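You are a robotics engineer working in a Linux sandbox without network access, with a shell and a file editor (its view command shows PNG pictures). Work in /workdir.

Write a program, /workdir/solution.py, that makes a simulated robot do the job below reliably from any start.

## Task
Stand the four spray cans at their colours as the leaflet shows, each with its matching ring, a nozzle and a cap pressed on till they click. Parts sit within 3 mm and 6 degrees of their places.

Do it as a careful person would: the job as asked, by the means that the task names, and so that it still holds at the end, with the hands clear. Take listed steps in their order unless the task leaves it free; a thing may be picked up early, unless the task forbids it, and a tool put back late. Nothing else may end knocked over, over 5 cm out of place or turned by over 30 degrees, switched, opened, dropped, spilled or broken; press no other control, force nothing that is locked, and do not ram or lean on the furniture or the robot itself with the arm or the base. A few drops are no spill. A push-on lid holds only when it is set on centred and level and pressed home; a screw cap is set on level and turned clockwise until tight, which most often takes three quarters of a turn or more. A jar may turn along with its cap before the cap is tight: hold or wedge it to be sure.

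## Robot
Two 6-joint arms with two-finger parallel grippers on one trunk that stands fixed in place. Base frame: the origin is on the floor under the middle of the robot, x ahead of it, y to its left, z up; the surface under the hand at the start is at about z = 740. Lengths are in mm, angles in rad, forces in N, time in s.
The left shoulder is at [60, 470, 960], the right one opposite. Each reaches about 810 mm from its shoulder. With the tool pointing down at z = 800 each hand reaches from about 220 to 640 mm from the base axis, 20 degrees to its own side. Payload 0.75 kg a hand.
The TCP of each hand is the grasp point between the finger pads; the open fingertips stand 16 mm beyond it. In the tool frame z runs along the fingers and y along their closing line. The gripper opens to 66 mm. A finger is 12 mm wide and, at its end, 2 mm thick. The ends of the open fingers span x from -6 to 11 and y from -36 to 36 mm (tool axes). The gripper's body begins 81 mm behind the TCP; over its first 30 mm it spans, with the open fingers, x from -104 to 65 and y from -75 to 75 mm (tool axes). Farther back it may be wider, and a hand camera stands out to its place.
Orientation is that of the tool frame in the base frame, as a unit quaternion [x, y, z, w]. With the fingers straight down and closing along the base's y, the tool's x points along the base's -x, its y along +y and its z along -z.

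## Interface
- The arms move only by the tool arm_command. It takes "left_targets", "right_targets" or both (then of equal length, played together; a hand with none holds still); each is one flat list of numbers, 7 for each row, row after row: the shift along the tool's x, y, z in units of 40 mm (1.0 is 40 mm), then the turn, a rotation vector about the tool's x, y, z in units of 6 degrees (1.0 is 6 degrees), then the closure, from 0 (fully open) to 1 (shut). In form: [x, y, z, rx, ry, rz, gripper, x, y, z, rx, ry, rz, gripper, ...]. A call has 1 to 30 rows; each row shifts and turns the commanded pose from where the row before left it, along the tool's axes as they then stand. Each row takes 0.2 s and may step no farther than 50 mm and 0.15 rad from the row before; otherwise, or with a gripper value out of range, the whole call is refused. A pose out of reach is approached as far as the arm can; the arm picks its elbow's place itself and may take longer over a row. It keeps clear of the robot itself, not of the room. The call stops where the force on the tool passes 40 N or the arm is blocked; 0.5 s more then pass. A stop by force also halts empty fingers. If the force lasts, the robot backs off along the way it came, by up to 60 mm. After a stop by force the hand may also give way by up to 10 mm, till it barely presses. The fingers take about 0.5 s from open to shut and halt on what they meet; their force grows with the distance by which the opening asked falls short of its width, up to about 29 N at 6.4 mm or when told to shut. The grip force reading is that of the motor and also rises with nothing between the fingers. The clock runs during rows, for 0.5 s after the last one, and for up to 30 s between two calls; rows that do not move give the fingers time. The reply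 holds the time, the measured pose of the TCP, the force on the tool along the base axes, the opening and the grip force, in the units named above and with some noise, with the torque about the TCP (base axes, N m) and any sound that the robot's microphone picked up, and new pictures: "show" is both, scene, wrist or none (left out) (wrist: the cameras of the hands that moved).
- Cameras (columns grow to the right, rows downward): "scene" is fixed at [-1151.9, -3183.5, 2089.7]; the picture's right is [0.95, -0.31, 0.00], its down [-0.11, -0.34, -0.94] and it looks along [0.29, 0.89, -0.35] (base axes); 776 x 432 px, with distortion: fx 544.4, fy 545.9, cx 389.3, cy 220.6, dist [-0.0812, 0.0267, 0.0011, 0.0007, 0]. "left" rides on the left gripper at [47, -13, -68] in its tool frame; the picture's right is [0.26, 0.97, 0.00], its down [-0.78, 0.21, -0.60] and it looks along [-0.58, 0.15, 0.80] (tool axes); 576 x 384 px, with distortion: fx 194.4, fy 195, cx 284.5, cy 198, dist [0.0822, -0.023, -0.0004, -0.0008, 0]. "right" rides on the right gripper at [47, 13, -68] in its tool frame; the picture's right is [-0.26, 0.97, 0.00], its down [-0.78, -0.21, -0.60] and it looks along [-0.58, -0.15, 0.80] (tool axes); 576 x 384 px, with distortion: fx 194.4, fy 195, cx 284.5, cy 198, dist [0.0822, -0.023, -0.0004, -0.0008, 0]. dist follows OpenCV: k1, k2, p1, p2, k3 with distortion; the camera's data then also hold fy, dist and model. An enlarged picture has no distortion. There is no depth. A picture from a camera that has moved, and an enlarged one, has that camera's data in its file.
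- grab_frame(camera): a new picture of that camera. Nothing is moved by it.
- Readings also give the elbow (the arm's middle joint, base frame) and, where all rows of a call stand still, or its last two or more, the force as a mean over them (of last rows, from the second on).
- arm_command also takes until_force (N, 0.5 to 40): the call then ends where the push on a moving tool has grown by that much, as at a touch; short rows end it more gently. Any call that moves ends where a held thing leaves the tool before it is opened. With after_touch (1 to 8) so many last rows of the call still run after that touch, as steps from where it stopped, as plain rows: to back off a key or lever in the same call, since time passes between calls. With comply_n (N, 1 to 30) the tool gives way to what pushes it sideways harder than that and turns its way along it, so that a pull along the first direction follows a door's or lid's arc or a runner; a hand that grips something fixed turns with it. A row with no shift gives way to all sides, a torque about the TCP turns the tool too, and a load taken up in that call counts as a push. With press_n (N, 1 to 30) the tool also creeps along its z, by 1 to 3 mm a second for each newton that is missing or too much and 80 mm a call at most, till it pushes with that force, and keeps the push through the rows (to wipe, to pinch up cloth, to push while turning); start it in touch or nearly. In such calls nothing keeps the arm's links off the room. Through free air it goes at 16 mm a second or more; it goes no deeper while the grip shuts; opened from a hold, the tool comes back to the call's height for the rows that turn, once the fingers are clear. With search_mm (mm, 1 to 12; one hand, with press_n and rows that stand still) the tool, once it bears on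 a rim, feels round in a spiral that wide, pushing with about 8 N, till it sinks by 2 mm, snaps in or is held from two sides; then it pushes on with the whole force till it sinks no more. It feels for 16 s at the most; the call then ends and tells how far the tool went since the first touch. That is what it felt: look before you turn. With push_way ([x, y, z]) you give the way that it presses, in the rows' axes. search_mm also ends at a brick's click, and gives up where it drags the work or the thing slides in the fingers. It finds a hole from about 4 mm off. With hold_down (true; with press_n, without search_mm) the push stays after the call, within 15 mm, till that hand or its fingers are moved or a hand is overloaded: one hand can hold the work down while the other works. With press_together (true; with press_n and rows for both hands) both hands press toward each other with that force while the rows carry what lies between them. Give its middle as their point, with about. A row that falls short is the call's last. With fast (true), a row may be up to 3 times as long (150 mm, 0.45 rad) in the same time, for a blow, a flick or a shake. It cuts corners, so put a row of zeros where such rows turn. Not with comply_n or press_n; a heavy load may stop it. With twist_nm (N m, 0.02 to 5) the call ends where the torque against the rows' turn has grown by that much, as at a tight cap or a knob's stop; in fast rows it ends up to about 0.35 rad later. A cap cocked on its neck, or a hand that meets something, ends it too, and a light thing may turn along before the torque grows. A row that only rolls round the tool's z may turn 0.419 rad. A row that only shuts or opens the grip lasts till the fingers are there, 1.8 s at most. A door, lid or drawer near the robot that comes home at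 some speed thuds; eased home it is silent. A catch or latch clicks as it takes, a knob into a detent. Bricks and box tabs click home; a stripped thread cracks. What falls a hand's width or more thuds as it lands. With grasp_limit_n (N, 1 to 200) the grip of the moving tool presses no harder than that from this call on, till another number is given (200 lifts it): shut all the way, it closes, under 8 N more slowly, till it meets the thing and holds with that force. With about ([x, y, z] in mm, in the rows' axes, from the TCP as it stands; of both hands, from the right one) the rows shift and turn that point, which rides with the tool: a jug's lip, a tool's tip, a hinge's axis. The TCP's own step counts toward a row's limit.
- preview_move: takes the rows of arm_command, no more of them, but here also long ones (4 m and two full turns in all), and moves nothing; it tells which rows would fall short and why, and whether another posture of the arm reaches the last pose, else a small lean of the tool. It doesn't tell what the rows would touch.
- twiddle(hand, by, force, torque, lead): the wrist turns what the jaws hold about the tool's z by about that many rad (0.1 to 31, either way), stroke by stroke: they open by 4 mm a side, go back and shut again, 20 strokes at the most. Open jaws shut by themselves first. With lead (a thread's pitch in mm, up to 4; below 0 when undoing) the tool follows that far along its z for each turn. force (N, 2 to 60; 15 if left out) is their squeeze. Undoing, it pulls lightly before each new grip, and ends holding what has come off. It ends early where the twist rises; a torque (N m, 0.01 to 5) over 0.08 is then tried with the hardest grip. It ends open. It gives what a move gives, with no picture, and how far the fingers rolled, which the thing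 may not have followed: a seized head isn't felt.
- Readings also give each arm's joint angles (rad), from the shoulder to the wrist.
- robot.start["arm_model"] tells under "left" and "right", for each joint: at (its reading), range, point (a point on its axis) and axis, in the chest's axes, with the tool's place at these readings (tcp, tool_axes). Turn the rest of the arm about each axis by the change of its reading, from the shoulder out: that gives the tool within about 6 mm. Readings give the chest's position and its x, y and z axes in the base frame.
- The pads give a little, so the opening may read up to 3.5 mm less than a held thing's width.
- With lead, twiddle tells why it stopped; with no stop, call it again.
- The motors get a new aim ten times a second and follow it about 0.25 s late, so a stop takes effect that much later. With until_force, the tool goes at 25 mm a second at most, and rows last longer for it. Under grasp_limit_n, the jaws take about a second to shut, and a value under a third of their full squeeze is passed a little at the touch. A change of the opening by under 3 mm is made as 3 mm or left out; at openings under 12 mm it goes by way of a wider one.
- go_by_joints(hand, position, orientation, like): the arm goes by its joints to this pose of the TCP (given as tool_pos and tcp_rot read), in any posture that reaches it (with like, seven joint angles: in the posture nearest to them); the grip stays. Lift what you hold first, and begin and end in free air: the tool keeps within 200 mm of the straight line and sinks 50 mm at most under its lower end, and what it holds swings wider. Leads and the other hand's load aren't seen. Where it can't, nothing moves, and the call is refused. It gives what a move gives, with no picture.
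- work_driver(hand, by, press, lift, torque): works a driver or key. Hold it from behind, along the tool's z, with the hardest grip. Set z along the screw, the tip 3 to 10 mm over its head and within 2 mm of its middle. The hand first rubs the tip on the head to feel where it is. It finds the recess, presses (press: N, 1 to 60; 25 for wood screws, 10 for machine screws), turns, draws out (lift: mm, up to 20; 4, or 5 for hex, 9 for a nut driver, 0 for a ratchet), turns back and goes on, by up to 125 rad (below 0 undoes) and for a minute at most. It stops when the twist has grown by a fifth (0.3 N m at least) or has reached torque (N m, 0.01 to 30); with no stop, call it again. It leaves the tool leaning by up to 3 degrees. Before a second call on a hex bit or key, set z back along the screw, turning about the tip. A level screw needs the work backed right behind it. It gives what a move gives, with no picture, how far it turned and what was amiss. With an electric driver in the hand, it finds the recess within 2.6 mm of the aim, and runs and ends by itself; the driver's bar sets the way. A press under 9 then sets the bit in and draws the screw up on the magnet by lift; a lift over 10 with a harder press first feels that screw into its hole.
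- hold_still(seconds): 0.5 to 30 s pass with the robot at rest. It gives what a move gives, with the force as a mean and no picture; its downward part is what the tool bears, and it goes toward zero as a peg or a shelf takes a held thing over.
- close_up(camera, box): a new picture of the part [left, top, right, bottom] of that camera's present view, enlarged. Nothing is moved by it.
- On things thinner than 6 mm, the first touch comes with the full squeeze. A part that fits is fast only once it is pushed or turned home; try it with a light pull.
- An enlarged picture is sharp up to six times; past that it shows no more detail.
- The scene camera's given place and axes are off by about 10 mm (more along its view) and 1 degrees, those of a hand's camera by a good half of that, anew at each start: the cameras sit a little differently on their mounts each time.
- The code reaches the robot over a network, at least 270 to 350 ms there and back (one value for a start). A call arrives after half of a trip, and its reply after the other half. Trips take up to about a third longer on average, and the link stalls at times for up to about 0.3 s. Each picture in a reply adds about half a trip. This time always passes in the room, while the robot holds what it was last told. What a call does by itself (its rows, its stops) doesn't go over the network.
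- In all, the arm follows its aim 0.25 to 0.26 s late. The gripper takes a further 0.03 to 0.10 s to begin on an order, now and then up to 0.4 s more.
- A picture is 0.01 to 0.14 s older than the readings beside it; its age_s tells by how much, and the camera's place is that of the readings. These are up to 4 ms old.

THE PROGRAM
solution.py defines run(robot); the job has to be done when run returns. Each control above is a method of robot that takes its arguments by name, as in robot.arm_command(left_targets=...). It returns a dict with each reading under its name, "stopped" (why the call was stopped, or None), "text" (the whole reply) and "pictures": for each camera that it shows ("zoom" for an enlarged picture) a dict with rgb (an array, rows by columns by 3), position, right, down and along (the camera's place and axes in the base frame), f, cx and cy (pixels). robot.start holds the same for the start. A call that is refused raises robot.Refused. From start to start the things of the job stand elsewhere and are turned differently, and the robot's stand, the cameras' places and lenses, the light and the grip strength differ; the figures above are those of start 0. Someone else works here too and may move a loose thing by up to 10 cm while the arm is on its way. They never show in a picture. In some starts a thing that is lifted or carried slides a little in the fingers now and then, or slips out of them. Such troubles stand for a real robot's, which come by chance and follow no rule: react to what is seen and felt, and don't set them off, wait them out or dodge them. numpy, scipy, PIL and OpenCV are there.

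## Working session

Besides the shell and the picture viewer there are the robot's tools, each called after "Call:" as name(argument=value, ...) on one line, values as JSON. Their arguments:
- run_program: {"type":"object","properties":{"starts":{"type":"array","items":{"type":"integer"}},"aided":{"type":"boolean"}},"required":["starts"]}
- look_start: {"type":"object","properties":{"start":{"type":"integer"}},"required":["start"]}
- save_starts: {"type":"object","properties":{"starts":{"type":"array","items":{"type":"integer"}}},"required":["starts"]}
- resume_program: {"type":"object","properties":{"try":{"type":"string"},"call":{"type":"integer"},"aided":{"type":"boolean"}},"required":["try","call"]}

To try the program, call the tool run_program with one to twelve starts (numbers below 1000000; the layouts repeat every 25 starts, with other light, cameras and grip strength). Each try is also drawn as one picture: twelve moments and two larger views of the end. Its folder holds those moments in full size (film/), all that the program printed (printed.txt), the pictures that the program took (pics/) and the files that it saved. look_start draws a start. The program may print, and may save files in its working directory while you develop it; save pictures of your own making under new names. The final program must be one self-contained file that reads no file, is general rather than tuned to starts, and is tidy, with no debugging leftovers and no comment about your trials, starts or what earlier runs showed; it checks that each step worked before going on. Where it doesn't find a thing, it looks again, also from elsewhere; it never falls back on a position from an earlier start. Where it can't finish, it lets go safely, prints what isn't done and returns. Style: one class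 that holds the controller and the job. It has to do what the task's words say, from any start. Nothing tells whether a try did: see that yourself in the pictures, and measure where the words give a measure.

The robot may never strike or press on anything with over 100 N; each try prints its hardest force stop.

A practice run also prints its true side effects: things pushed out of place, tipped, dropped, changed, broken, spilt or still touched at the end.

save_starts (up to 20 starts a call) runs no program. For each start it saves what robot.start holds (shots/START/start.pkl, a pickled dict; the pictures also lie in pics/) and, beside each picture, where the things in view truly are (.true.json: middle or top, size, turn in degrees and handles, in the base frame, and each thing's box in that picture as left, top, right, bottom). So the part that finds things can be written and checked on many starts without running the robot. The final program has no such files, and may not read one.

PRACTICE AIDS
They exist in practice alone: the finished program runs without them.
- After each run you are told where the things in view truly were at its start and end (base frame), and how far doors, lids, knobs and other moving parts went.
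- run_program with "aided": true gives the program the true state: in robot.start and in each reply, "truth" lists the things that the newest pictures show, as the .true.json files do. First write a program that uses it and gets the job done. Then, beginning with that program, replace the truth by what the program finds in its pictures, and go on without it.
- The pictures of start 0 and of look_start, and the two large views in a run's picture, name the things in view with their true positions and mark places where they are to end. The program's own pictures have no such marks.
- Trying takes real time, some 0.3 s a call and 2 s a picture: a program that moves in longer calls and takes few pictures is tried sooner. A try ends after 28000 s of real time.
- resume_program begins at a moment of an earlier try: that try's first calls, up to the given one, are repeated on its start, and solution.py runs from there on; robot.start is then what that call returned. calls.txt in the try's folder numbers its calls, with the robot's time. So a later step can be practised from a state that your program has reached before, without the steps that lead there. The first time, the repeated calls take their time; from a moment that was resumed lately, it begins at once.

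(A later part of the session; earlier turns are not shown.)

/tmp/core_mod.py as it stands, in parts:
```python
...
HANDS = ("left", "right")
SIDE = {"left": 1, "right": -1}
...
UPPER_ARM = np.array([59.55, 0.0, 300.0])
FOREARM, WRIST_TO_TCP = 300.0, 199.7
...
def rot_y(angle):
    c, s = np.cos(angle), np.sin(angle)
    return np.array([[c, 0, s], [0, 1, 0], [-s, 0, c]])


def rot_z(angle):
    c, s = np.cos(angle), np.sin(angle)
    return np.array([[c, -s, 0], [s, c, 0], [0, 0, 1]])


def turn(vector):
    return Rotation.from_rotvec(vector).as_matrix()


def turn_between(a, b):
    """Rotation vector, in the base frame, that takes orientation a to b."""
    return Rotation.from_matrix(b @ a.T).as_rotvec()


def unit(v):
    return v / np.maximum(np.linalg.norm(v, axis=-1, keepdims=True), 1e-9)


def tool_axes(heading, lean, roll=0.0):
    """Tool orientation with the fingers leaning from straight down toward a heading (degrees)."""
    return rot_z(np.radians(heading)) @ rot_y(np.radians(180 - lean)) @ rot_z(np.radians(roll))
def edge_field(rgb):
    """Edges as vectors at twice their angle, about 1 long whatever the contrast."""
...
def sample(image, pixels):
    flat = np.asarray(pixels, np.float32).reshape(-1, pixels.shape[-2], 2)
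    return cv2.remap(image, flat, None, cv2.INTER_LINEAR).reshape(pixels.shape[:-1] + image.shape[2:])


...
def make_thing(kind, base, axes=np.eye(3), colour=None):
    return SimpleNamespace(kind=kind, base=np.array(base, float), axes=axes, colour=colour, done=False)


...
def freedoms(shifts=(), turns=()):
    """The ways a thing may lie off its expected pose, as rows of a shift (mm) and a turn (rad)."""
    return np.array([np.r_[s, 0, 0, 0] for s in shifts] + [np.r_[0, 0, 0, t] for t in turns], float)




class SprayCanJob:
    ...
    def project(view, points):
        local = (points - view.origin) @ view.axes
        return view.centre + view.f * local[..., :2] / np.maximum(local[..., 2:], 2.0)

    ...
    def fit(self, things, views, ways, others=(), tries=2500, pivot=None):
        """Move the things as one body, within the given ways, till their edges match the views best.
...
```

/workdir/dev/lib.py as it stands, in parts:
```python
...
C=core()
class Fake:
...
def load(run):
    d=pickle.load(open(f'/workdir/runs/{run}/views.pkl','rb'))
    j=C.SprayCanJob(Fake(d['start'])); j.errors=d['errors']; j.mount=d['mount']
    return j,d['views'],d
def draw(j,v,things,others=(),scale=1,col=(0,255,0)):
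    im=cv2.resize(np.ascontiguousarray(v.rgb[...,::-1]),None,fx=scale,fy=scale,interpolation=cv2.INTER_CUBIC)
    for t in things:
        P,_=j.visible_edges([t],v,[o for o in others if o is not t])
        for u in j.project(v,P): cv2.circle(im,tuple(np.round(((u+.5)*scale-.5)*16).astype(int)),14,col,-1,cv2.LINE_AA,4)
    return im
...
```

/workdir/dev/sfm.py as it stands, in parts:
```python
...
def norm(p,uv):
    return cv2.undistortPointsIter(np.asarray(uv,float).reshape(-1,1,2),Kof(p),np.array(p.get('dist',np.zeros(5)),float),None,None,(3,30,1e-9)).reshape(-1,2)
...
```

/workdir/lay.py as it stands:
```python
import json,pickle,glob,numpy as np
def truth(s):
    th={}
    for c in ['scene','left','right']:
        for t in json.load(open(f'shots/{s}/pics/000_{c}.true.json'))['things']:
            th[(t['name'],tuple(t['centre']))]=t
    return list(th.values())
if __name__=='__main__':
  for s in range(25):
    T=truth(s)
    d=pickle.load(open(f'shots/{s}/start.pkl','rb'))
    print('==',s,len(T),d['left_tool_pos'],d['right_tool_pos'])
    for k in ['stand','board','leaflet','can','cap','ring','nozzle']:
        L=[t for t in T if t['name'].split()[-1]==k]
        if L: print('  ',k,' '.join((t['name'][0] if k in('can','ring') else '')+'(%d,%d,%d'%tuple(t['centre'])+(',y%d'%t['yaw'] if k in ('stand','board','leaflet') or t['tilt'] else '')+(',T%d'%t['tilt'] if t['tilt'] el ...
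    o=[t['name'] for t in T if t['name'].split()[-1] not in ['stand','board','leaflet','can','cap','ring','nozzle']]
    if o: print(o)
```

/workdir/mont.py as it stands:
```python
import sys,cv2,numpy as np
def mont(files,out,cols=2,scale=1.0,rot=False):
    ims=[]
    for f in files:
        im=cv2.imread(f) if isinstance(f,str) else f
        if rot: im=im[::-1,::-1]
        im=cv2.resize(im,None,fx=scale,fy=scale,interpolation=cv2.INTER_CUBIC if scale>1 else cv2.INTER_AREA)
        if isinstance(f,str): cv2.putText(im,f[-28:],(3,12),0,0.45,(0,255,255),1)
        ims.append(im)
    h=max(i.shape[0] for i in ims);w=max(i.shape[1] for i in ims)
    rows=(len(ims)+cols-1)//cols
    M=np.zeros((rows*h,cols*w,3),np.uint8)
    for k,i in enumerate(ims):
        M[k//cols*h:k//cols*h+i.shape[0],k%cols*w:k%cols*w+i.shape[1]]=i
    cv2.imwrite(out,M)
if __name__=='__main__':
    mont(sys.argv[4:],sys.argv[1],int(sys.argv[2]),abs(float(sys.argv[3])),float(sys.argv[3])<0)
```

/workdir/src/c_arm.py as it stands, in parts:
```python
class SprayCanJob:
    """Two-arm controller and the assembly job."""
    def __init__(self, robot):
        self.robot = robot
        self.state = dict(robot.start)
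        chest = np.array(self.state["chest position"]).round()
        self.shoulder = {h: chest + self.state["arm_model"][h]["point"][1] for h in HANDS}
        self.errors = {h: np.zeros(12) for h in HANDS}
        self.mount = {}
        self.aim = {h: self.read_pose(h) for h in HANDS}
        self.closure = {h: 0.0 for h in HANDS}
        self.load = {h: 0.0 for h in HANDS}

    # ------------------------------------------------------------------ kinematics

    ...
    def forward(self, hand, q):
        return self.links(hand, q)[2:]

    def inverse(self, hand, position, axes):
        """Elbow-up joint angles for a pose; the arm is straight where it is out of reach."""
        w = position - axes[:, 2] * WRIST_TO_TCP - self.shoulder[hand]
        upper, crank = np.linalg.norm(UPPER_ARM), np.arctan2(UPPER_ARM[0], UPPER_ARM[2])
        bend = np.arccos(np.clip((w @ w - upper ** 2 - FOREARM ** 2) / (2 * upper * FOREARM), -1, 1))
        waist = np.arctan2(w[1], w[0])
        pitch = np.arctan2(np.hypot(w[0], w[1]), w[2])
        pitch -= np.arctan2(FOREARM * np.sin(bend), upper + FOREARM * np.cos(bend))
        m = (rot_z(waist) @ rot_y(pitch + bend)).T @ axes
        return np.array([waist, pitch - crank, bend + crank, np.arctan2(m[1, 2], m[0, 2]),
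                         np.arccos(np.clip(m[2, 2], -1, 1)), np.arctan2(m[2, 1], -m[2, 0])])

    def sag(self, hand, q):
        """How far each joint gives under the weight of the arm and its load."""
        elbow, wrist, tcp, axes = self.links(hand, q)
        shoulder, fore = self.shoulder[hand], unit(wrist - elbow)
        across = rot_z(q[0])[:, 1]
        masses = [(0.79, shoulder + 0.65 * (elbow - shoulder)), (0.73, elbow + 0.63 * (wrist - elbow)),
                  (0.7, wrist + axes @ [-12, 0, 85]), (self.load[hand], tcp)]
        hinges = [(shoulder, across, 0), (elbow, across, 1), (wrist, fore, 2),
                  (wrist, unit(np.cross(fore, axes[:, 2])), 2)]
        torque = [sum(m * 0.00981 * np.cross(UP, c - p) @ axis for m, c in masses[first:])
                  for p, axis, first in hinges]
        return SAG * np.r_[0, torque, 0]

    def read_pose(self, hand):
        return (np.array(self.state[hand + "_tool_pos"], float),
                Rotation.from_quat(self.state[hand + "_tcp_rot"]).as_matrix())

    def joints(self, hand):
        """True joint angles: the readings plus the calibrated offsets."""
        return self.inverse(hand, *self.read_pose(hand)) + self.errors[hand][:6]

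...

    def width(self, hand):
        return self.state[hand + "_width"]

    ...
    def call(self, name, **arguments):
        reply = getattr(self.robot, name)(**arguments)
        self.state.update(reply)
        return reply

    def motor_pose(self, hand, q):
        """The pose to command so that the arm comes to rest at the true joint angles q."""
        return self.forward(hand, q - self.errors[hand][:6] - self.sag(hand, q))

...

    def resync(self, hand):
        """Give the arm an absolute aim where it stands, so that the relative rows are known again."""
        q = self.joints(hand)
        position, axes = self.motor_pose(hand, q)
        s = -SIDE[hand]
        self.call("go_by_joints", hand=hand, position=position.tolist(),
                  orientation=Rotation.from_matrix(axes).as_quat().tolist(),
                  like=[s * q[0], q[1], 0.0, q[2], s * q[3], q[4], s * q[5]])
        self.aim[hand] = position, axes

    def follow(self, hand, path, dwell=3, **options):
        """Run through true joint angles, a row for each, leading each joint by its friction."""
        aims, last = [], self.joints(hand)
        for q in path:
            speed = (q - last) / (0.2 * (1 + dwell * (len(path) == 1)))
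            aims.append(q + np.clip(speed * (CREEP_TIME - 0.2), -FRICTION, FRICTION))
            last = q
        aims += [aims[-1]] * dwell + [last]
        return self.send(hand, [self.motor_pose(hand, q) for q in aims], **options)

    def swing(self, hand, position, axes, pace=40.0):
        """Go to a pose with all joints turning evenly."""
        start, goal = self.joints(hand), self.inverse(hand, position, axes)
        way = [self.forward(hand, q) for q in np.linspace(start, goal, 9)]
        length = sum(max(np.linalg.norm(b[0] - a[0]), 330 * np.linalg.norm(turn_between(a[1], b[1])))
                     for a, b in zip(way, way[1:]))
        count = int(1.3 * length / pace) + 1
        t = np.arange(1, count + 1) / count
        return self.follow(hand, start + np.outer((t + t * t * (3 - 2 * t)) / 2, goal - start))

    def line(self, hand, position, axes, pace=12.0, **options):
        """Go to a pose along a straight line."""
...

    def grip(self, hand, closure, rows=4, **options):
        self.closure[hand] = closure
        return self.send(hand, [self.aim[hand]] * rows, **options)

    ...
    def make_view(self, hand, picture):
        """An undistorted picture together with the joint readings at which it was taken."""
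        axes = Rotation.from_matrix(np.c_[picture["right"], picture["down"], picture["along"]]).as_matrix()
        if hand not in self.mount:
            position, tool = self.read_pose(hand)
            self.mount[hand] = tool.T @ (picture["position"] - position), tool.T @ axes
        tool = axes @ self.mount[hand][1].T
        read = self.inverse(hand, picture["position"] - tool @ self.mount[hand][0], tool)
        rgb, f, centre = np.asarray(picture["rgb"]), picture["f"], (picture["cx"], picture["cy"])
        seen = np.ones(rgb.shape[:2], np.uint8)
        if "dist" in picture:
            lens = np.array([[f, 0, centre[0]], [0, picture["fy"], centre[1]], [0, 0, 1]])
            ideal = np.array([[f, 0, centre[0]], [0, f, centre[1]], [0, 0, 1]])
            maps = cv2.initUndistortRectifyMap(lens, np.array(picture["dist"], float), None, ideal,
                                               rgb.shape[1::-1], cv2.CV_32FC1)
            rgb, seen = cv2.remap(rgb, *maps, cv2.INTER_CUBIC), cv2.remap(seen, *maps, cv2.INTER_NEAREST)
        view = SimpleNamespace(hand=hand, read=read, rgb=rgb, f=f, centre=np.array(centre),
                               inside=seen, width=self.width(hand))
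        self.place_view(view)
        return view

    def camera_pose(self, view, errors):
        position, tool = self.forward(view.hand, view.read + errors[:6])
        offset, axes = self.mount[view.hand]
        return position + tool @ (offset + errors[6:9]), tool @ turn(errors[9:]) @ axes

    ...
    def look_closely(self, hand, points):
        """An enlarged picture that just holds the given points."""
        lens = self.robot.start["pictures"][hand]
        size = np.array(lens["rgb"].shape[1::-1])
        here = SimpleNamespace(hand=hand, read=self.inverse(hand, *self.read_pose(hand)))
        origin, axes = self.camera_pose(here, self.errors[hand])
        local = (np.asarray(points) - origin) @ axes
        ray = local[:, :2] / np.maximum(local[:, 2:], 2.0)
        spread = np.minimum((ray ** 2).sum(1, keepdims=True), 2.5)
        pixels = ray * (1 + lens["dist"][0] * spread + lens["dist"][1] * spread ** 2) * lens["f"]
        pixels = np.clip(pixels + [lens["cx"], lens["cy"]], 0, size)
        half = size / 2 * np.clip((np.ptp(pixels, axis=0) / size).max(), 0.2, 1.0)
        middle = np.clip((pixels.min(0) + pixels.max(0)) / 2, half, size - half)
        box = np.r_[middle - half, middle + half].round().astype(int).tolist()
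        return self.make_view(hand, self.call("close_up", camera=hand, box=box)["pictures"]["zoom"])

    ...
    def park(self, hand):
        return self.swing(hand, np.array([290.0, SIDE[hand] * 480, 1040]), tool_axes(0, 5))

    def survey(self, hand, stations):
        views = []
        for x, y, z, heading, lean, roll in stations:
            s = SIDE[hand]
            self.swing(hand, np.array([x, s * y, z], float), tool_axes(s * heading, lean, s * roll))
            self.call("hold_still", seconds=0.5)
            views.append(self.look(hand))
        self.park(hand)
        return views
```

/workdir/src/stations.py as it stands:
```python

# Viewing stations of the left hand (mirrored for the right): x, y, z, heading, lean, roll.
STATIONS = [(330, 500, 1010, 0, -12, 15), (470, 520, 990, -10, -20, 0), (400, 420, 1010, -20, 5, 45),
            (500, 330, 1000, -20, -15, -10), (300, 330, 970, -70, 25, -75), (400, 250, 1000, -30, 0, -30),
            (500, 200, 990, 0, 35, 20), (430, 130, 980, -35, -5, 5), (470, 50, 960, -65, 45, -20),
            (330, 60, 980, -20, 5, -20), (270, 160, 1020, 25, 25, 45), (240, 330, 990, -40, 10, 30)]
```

```bash
cd /workdir/dev; cat > t2.py <<'E'
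from lib import *
import time,warnings
warnings.simplefilter('ignore')
j,V,d=load('010_start0'); V=V[:24]
X,Y=np.meshgrid(np.arange(780,200,-2.),np.arange(680,-640,-2.),indexing='ij')
out=[]
for z in (754,805):
    t=time.time()
    P=np.dstack([X,Y,X*0+z]); L=[]
    for v in V:
        u=j.project(v,P); im=C.sample(v.rgb,u).astype(np.float32); im[(C.sample(v.free,u)==0)|(np.linalg.norm(P-v.origin,axis=2)>520)]=np.nan; L.append(im)
    L=np.array(L); M=np.nanmedian(L,0); print(time.time()-t)
    out.append(np.nan_to_num(M).astype(np.uint8)[...,::-1])
n=np.isfinite(L[...,0]).sum(0); out.append(cv2.applyColorMap((n*12).clip(0,255).astype(np.uint8),cv2.COLORMAP_JET))
mont(out[:2],'/tmp/m.png',1,2)
E
python3 t2.py
```

```text
1.199159860610962
0.9003207683563232
```

View /tmp/m.png

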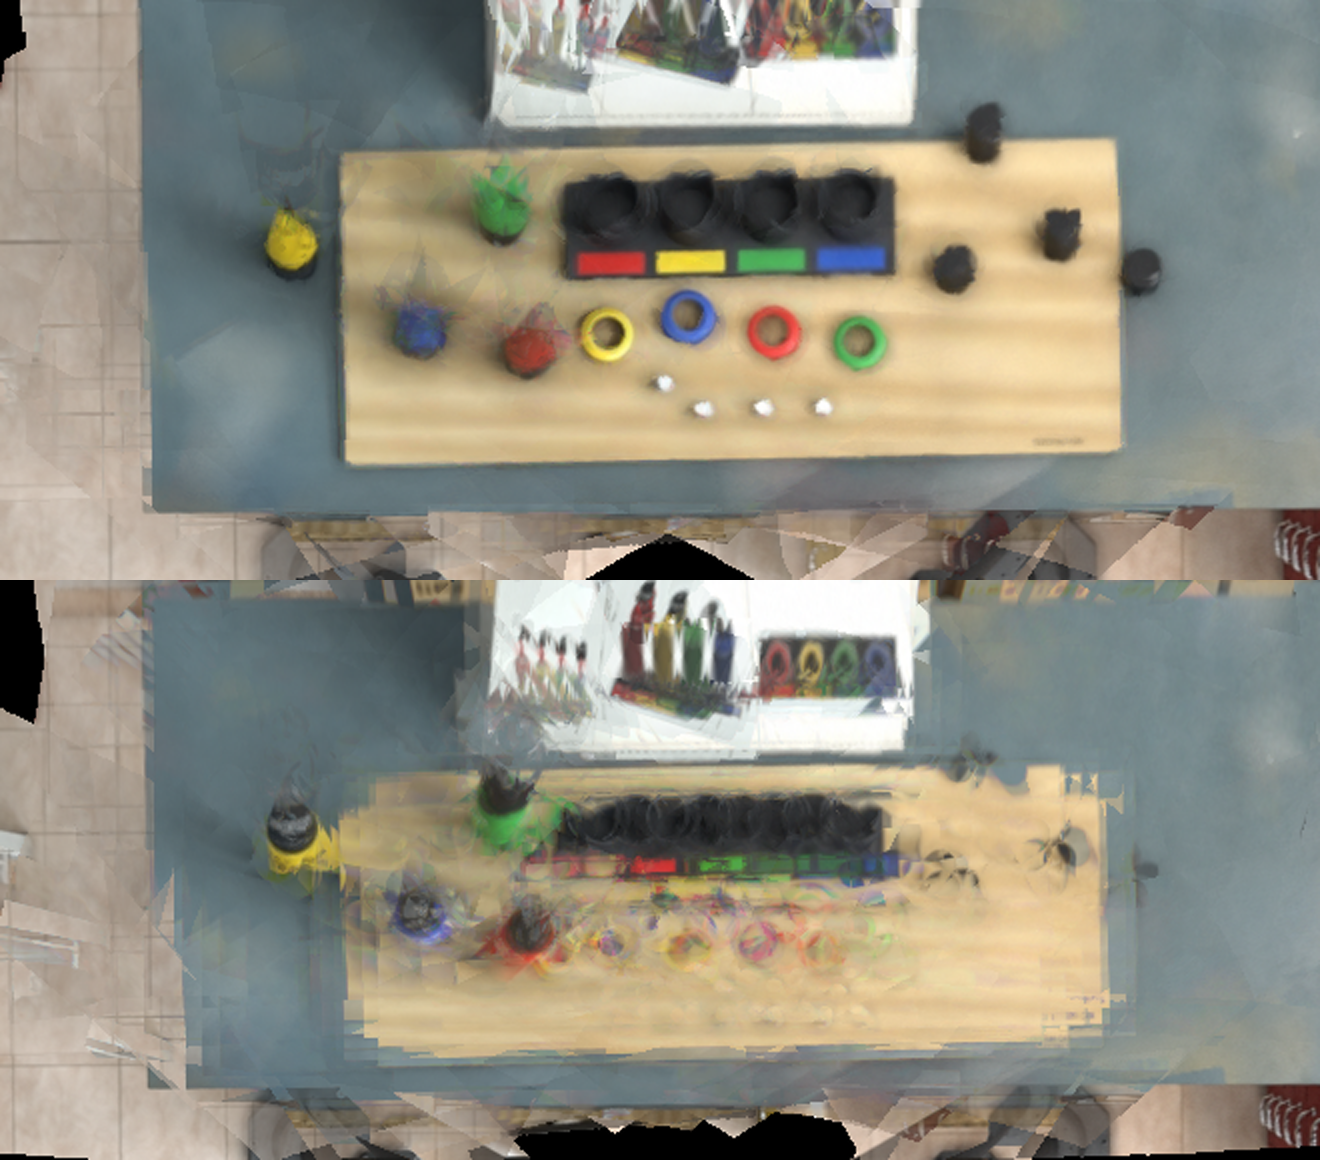

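```bash
cd /workdir/dev; cat > t3.py <<'E'
from lib import *
from scipy.ndimage import maximum_filter
j,V,d=load('010_start0')
a=np.radians(1); R=C.rot_z(a); c=np.array([554,-49.3,755.5])
S=[C.make_thing('socket',c+R@[12,y,0]) for y in (120,40,-40,-120)]
vs=[v for v in V[:24] if np.linalg.norm(v.origin-c)<420]; print(len(vs))
print(j.fit(S,vs,C.freedoms(np.diag([6,6,6]),[[0,0,.04]])),[s.base for s in S])
for s in S:
    print(j.fit([s],vs,C.freedoms(np.diag([3,3,3]))),s.base)
ims=[]
for v in (V[39],V[38],V[37],V[41]):
    s=C.make_thing('socket',S[0].base); print(j.fit([s],[v],C.freedoms(np.diag([3,3,3]))),s.base); ims.append(draw(j,v,S,scale=1.5))
mont(ims,'/tmp/m.png',2,1,True)
Rr,H=np.meshgrid(np.arange(24,34,.1),np.arange(-5,26,.2)); an=np.linspace(0,2*np.pi,90,endpoint=False)
T=0
for v in [V[39],V[37],V[38],V[36],V[40],V[41]]:
    E=C.edge_field(v.rgb)*v.free[...,None]
    P=s.base*0+S[0].base+np.stack([Rr[...,None]*np.cos(an),Rr[...,None]*np.sin(an),H[...,None]+0*an],-1)
    u=j.project(v,P); t=C.unit(np.roll(u,-1,-2)-np.roll(u,1,-2)); A=np.stack([t[...,1]**2-t[...,0]**2,-2*t[...,0]*t[...,1]],-1)
    T=T+(C.sample(E,u)*A).sum(-1).mean(-1)
pk=np.argwhere((T==maximum_filter(T,5))&(T>.22*T.max()))
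print(np.array(sorted([(H[a,b],Rr[a,b],T[a,b]) for a,b in pk],key=lambda t:-t[2])[:16]))
E
python3 t3.py
```

```text
9
0.4840652644634247 [array([562.12,  70.74, 754.24]), array([563.51,  -9.25, 754.24]), array([564.91, -89.24, 754.24]), array([ 566.31, -169.23,  754.24])]
0.4990902245044708 [561.94  70.49 754.82]
0.49675360321998596 [563.31  -9.22 754.43]
0.4731195867061615 [565.03 -89.18 753.36]
0.48424243927001953 [ 566.93 -168.92  753.23]
0.3634476065635681 [563.    70.53 754.37]
0.29640522599220276 [560.61  69.47 754.07]
0.872430145740509 [561.9   71.4  755.09]
0.553440272808075 [561.46  71.38 755.41]
[[21.   26.2   2.43]
 [22.   31.    2.4 ]
 [23.2  28.8   2.25]
 [19.6  28.6   2.08]
 [25.   24.7   1.19]
 [25.4  24.2   1.19]
 [-1.6  29.1   1.11]
 [25.2  33.1   0.97]
 [14.8  24.    0.92]
 [-5.   26.6   0.75]
 [ 2.2  32.4   0.64]
 [ 1.4  25.1   0.62]
 [ 1.2  25.4   0.62]]
```

View /tmp/m.png

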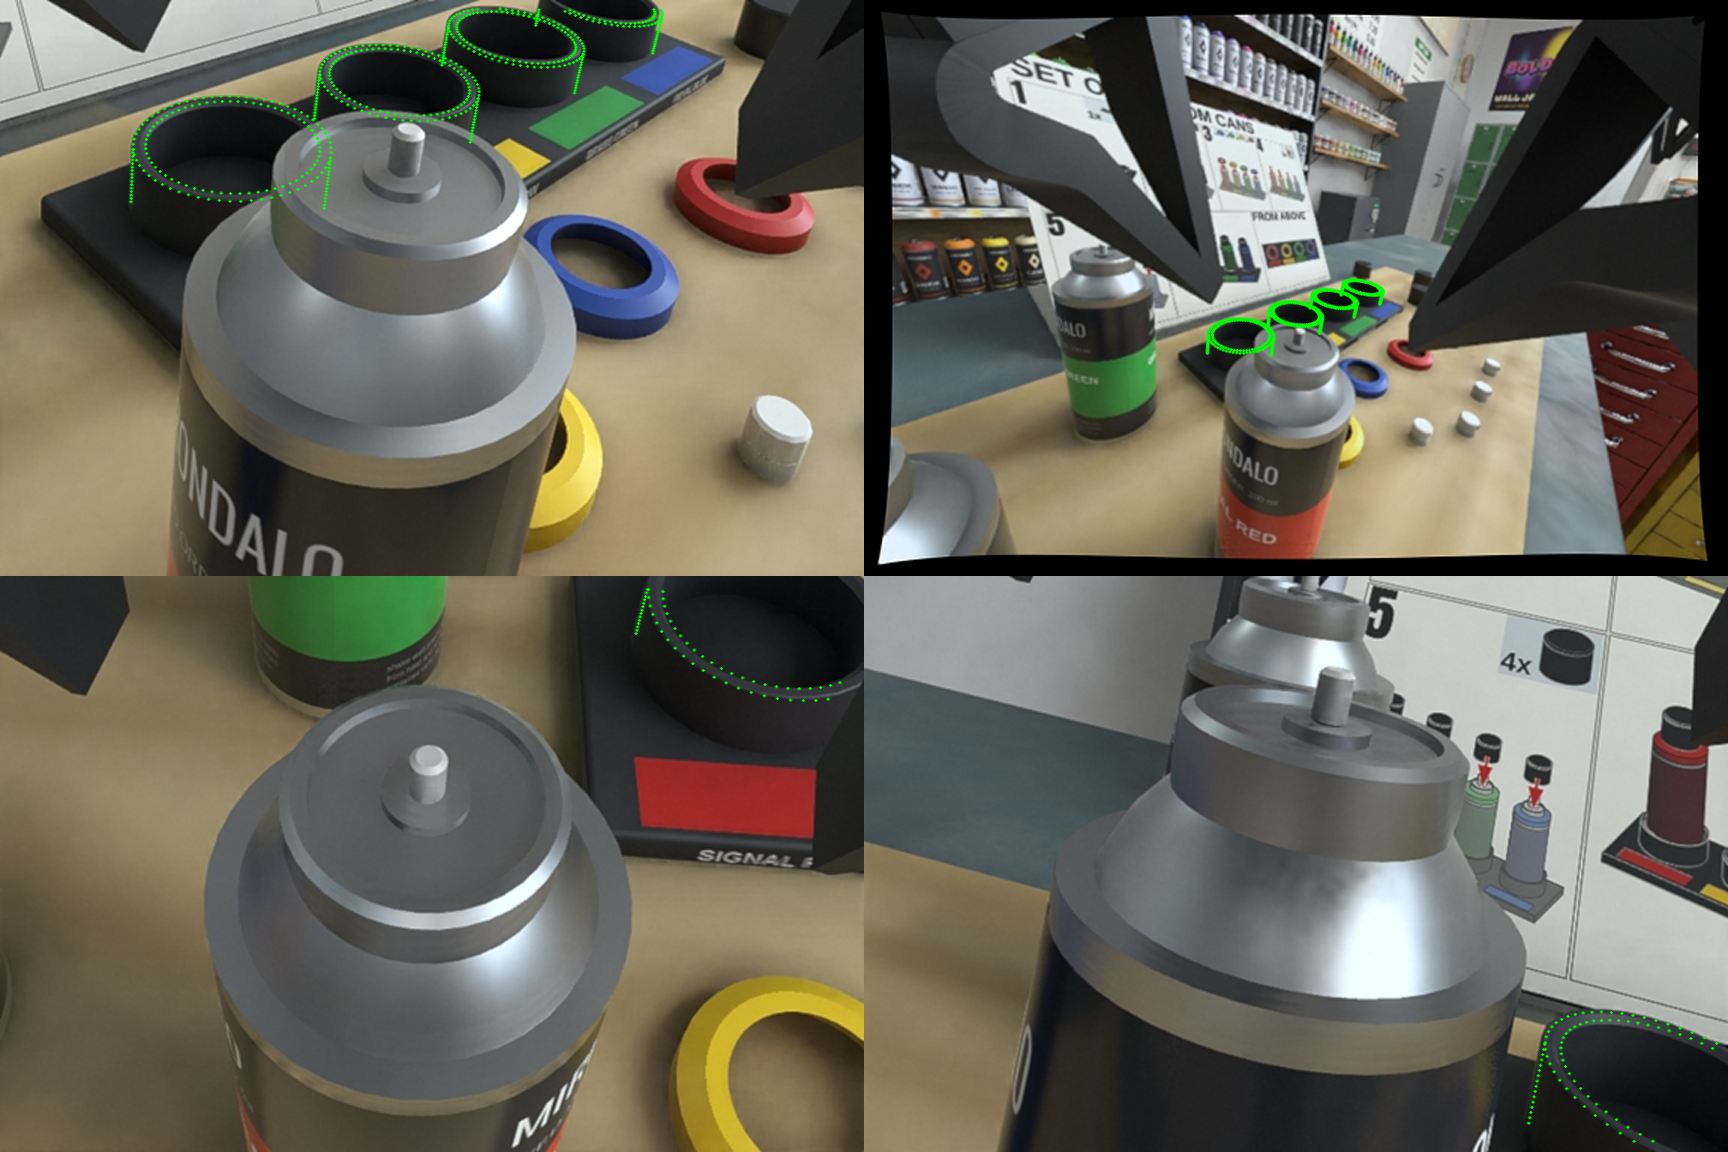

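```bash
cd /workdir; python3 - <<'E'
import pickle,numpy as np
d=pickle.load(open('shots/0/start.pkl','rb'))
for h in ('left','right'): print({k:np.round(v,2).tolist() for k,v in d['arm_model'][h].items() if k in('range','at')})
E
python3 lay.py | grep -v "^   board\|leaflet" | cut -c1-150 | head -75; grep -n "hull\|def \|^[A-Z]* *=" dev/fitf.py | head
```

```text
{'at': [0.89, 0.23, 0.0, 1.42, 0.0, 1.51, 0.89], 'range': [[-3.05, 3.05], [-1.82, 1.22], [0.0, 0.0], [0.03, 3.11], [-3.05, 3.05], [-1.83, 2.2], [-3.05, 3.05]]}
{'at': [0.7, 0.1, 0.0, 1.52, 0.0, 1.53, 0.7], 'range': [[-3.05, 3.05], [-1.82, 1.22], [0.0, 0.0], [0.03, 3.11], [-3.05, 3.05], [-1.83, 2.2], [-3.05, 3.05]]}
== 0 16 [324.7, 141.1, 1017.4] [355.2, -220.8, 1038.5]
   stand (550,-52,764,y-89)
   can r(425,151,813) y(531,386,805) g(559,176,813) b(445,259,813)
   cap (503,-277,763) (503,-465,755) (636,-305,763)
   ring r(445,-95,754) y(443,71,754) g(434,-181,754) b(461,-10,754)
   nozzle (393,15,755) (367,-25,755) (368,-85,755) (369,-145,755)
== 1 16 [378.8, 258.6, 1072.3] [285.2, -53.2, 1074.8]
   stand (490,50,764,y-90)
   can r(462,301,813) y(535,403,813) g(552,315,813) b(378,363,813)
   cap (400,-223,763) (419,-308,763) (503,-214,763)
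   ring r(385,9,754) y(341,250,754) g(370,-73,754) b(385,92,754)
   nozzle (308,140,755) (326,105,755) (308,20,755) (308,-40,755)
== 2 16 [377.9, 275.5, 1045.8] [343.4, -86.0, 987.7]
   stand (523,49,764,y95)
   can r(410,303,813) y(499,541,766,y-178,T90) g(548,318,813) b(388,534,766,y178,T90)
   cap (429,-187,763) (439,-342,760,y-127,T19) (523,-206,763)
   ring r(386,15,754) y(359,225,754) g(382,-127,754) b(383,98,754)
   nozzle (304,143,755) (306,83,755) (308,23,755) (338,-36,755)
== 3 16 [335.5, 113.7, 1030.0] [324.8, -141.4, 1045.2]
   stand (587,-47,764,y-89)
   can r(445,204,813) y(584,432,766,y-176,T90) g(659,194,813) b(480,324,813)
   cap (493,-296,763) (528,-429,763) (679,-308,763)
   ring r(482,-90,754) y(451,115,754) g(496,-208,754) b(481,-7,754)
   nozzle (413,39,755) (429,-43,755) (405,-79,755) (406,-139,755)
== 4 16 [407.9, 339.5, 1013.4] [353.4, -1.9, 958.2]
   stand (443,100,764,y-91)
   can r(376,345,813) y(412,441,813) g(510,330,813) b(299,388,813)
   cap (297,-180,763) (370,-224,763) (433,-128,763)
   ring r(338,60,754) y(309,243,754) g(332,-41,754) b(324,140,754)
   nozzle (262,192,755) (262,132,755) (261,72,755) (260,12,755)
== 5 16 [332.6, 121.9, 995.2] [367.7, -198.8, 1023.9]
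   stand (541,-49,764,y-92)
   can r(512,182,813) y(561,325,813) g(593,157,813) b(433,238,813)
   cap (395,-240,763) (481,-401,763) (575,-264,763)
   ring r(434,-86,754) y(425,126,754) g(432,-169,754) b(437,-3,754)
   nozzle (362,47,755) (376,-8,755) (358,-73,755) (356,-133,755)
== 6 15 [374.5, 312.2, 1069.2] [352.8, -23.2, 958.5]
   stand (440,50,764,y-90)
   can r(304,248,813) y(449,540,766,y-1,T90) g(453,262,813) b(349,428,813)
   cap (293,-225,763) (405,-271,763) (433,-169,763) (440,-356,759,y-21,T15)
   ring r(335,9,754) y(335,175,754) g(324,-67,754) b(335,92,754)
== 7 16 [449.6, 309.4, 1017.7] [284.6, -55.0, 1051.3]
   stand (599,39,764,y-90)
   can r(470,249,813) y(534,474,805) g(600,270,813) b(452,383,813)
   cap (501,-232,763) (559,-302,763) (652,-178,763)
   ring r(494,-2,754) y(495,164,754) g(469,-128,754) b(495,81,754)
   nozzle (418,130,755) (418,70,755) (419,33,755) (417,-50,755)
== 8 16 [318.7, 154.5, 1036.4] [377.4, -180.1, 1005.4]
   stand (540,-50,764,y-90)
   can r(470,195,813) y(569,430,766,y-175,T90) g(603,199,813) b(461,447,766,y-2,T90)
   cap (487,-287,763) (476,-354,763) (624,-290,763)
   ring r(435,-91,754) y(392,147,754) g(431,-196,754) b(435,-8,754)
   nozzle (377,15,755) (358,-20,755) (358,-80,755) (358,-140,755)
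== 9 16 [338.7, 103.1, 1018.6] [320.5, -150.5, 1032.7]
   stand (490,-50,764,y-90)
   can r(324,155,813) y(457,272,813) g(511,165,813) b(326,236,813)
   cap (433,-293,763) (455,-398,763) (542,-295,763)
   ring r(385,-91,754) y(385,75,754) g(332,-253,754) b(385,-8,754)
   nozzle (308,40,755) (308,-20,755) (308,-80,755) (308,-140,755)
== 10 16 [275.6, 92.1, 1082.9] [380.8, -172.2, 987.3]
   stand (591,-48,764,y-91)
   can r(527,199,813) y(594,448,766,y-179,T90) g(654,231,813) b(435,374,805)
   cap (449,-322,763) (526,-360,763) (639,-300,763)
   ring r(466,-87,754) y(444,121,754) g(458,-209,754) b(487,-3,754)
   nozzle (419,36,755) (410,-13,755) (408,-73,755) (407,-133,755)
== 11 16 [274.0, 96.5, 1071.5] [318.2, -155.2, 1048.1]
   stand (532,-57,764,y-91)
   can r(347,163,813) y(481,276,813) g(526,170,813) b(343,434,766,y180,T90)
   cap (371,-319,763) (420,-375,763) (568,-292,763)
   ring r(385,-91,754) y(385,75,754) g(366,-210,754) b(408,-6,754)
   nozzle (308,40,755) (318,-15,755) (316,-90,755) (308,-140,755)
== 12 16 [395.0, 257.7, 1040.5] [268.8, -108.9, 1073.8]
   stand (490,0,764,y-90)
   can r(382,216,813) y(491,288,813) g(571,262,813) b(362,365,813)
   cap (472,-216,763) (420,-325,763) (542,-225,763)
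3:def getdata(r):
19:NS=120
20:def prep(D,j,delay):
26:def sim(D,j,x):
```

```bash
cd /workdir; python3 - <<'E'
import re
s=open('src/c_arm.py').read()
a=s.index('    def inverse(self'); b=s.index('    def sag(self')
s=s[:a]+'''    def inverse(self, hand, position, axes, near=None):
        """Elbow-up joint angles for a pose, with the forearm rolled least or most like near."""
        w = position - axes[:, 2] * WRIST_TO_TCP - self.shoulder[hand]
        upper, crank = np.linalg.norm(UPPER_ARM), np.arctan2(UPPER_ARM[0], UPPER_ARM[2])
        bend = np.arccos(np.clip((w @ w - upper ** 2 - FOREARM ** 2) / (2 * upper * FOREARM), -1, 1))
        waist = np.arctan2(w[1], w[0])
        pitch = np.arctan2(np.hypot(w[0], w[1]), w[2])
        pitch -= np.arctan2(FOREARM * np.sin(bend), upper + FOREARM * np.cos(bend))
        m = (rot_z(waist) @ rot_y(pitch + bend)).T @ axes
        roll = 0.0 if near is None else near[3]
        s = 1.0 if m[0, 2] * np.cos(roll) + m[1, 2] * np.sin(roll) >= 0 else -1.0
        return np.array([waist, pitch - crank, bend + crank, np.arctan2(s * m[1, 2], s * m[0, 2]),
                         s * np.arccos(np.clip(m[2, 2], -1, 1)), np.arctan2(s * m[2, 1], -s * m[2, 0])])

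    def reach(self, hand, position, axes):
        return np.linalg.norm(position - axes[:, 2] * WRIST_TO_TCP - self.shoulder[hand])

'''+s[b:]
a=s.index('    def joints(self'); b=s.index('    def width(self')
s=s[:a]+'''    def read_joints(self, hand):
        s = -SIDE[hand]
        return np.delete(self.state[hand + "_joint angles"], 2) * [s, 1, 1, s, 1, s]

    def corrected(self, hand, q, position, axes, offsets):
        """The true pose of the tool where the motors read the joint angles q and the given pose."""
        (read_at, read_axes), (true_at, true_axes) = self.forward(hand, q), self.forward(hand, q + offsets)
        return position + true_at - read_at, true_axes @ read_axes.T @ axes

    def pose(self, hand):
        return self.corrected(hand, self.read_joints(hand), *self.read_pose(hand), self.errors[hand][:6])

    def joints(self, hand):
        return self.inverse(hand, *self.pose(hand), near=self.read_joints(hand))

'''+s[b:]
a=s.index('    def resync(self'); b=s.index('    def follow(self')
s=s[:a]+'''    def swing(self, hand, q):
        """Go to the true joint angles q with all joints turning evenly."""
        position, axes = self.aim[hand] = self.motor_pose(hand, q)
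        s = -SIDE[hand]
        self.call("go_by_joints", hand=hand, position=position.tolist(),
                  orientation=Rotation.from_matrix(axes).as_quat().tolist(),
                  like=np.insert(q * [s, 1, 1, s, 1, s], 2, 0.0).tolist())

'''+s[b:]
a=s.index('    def swing(self, hand, position'); b=s.index('    def grip(self')
s=s[:a]+'''    def line(self, hand, position, axes, pace=8.0, **options):
        """Go to a pose along a straight line."""
        here, facing = self.pose(hand)
        spin = turn_between(facing, axes)
        count = int(max(np.linalg.norm(position - here), 200 * np.linalg.norm(spin)) / pace) + 1
        path = [self.joints(hand)]
        for t in np.arange(1, count + 1) / count:
            path.append(self.inverse(hand, here + t * (position - here), turn(t * spin) @ facing, path[-1]))
        return self.follow(hand, path[1:], **options)

    def settle(self, hand, position, axes, across=1.0, up=1.5, tries=8):
        """Go to a pose and correct till the readings are that near to it."""
        trim = np.zeros(3)
        for _ in range(tries):
            if not self.line(hand, position + trim, axes):
                return False
            miss = position - self.pose(hand)[0]
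            if np.hypot(*miss[:2]) < across and abs(miss[2]) < up:
                break
            trim = np.clip(trim + 0.3 * miss, -4, 4)
        return True

'''+s[b:]
s=s.replace('''        read = self.inverse(hand, picture["position"] - tool @ self.mount[hand][0], tool)
''','''        read = self.read_joints(hand), picture["position"] - tool @ self.mount[hand][0], tool
''')
s=s.replace('self.forward(view.hand, view.read + errors[:6])','self.corrected(view.hand, *view.read, errors[:6])')
s=s.replace('read=self.inverse(hand, *self.read_pose(hand)))','read=(self.read_joints(hand), *self.read_pose(hand)))')
s=s.replace('''        return self.swing(hand, np.array([290.0, SIDE[hand] * 480, 1040]), tool_axes(0, 5))''','''        self.swing(hand, self.inverse(hand, np.array([290.0, SIDE[hand] * 480, 1040]), tool_axes(0, 5)))''')
s=s.replace('''            self.swing(hand, np.array([x, s * y, z], float), tool_axes(s * heading, lean, s * roll))
''','''            self.swing(hand, self.inverse(hand, np.array([x, s * y, z]), tool_axes(s * heading, lean, s * roll)))
''')
s=s.replace('''        self.load = {h: 0.0 for h in HANDS}
''','''        self.load = {h: 0.0 for h in HANDS}
        self.things, self.sockets, self.slabs = [], {}, []
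''')
open('src/c_arm.py','w').write(s)
E
cat > dev/t4.py <<'E'
from lib import *
d=pickle.load(open('/workdir/shots/0/start.pkl','rb')); j=C.SprayCanJob(Fake(d))
for x,y,z,hd,ln,ro in C.STATIONS:
    print(j.inverse('left',np.array([x,y,z]),C.tool_axes(hd,ln,ro)))
print(j.read_joints('left'),j.joints('left'),j.read_joints('right'),j.joints('right'))
import warnings; warnings.simplefilter('ignore')
D=pickle.load(open('/workdir/runs/010_start0/views.pkl','rb')); V=D['views'][:24]
def col(p):
    L=[C.sample(v.rgb,j.project(v,np.array([p],float)))[0] for v in V if C.sample(v.free,j.project(v,np.array([p],float)))[0] and np.linalg.norm(v.origin-p)<520]
    return np.median(L,0)
for n,p in dict(wood=(380,-250,746),wood2=(560,280,746),table=(300,-100,738),table2=(600,-550,738),tr=(518,70,755),ty=(519,-10,755),tg=(520,-90,755),tb=(521,-170,755),rr=(449,-113,756),ry=(425,73,756),rg=(438,-199,756),rb=(486,-7,756),cr=(428,153,754),cy=(535,388,754),cg=(563,178,754),cb=(449,261,754),noz=(373,-142,756),cap=(507,-274,754),plate=(535,-50,754)).items(): print(n,col(p))
E
cd dev; python3 t4.py
```

```text
[ 0.1  -0.13  1.91  0.02  1.58  0.36]
[0.08 0.43 1.23 0.09 1.81 0.26]
[-0.14 -0.09  1.85 -0.02  1.3   1.  ]
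[-0.31  0.58  0.95  0.01  1.88 -0.14]
[-0.28 -0.39  2.34 -0.43  0.98 -0.17]
[-0.57  0.17  1.56  0.    1.42 -0.57]
[-0.69  0.26  1.59  0.5   0.87 -0.59]
[-0.74  0.61  0.94 -0.01  1.68 -0.04]
[-0.69  0.42  1.52 -0.61  0.55  0.51]
[-1.01  0.43  1.24  0.05  1.4  -1.02]
[-1.2   0.05  1.7   0.44  1.43 -0.93]
[-0.65 -0.53  2.31 -0.01  1.19  0.57]
[-0.89  0.23  1.42 -0.    1.51 -0.89] [-0.89  0.23  1.42  0.    1.51 -0.89] [0.7  0.1  1.52 0.   1.53 0.7 ] [ 0.7   0.1   1.52 -0.    1.53  0.7 ]
wood [229.5 202.  153.5]
wood2 [184. 168. 128.]
table [121. 122. 123.]
table2 [120. 137. 137.]
tr [201.  54.  49.]
ty [241.5 218.   51.5]
tg [ 77.5 178.5  91.5]
tb [ 58.5  99.  196.5]
rr [243.  84.  76.]
ry [254.5 239.5 107.5]
rg [105.  196.5 108. ]
rb [ 69.5  95.5 157.5]
cr [138.   68.5  58. ]
cy [195. 171.  34.]
cg [ 69. 135.  72.]
cb [ 63.  80. 120.]
noz [254. 253. 253.]
cap [63.  62.  60.5]
plate [64.  65.5 69.5]
```

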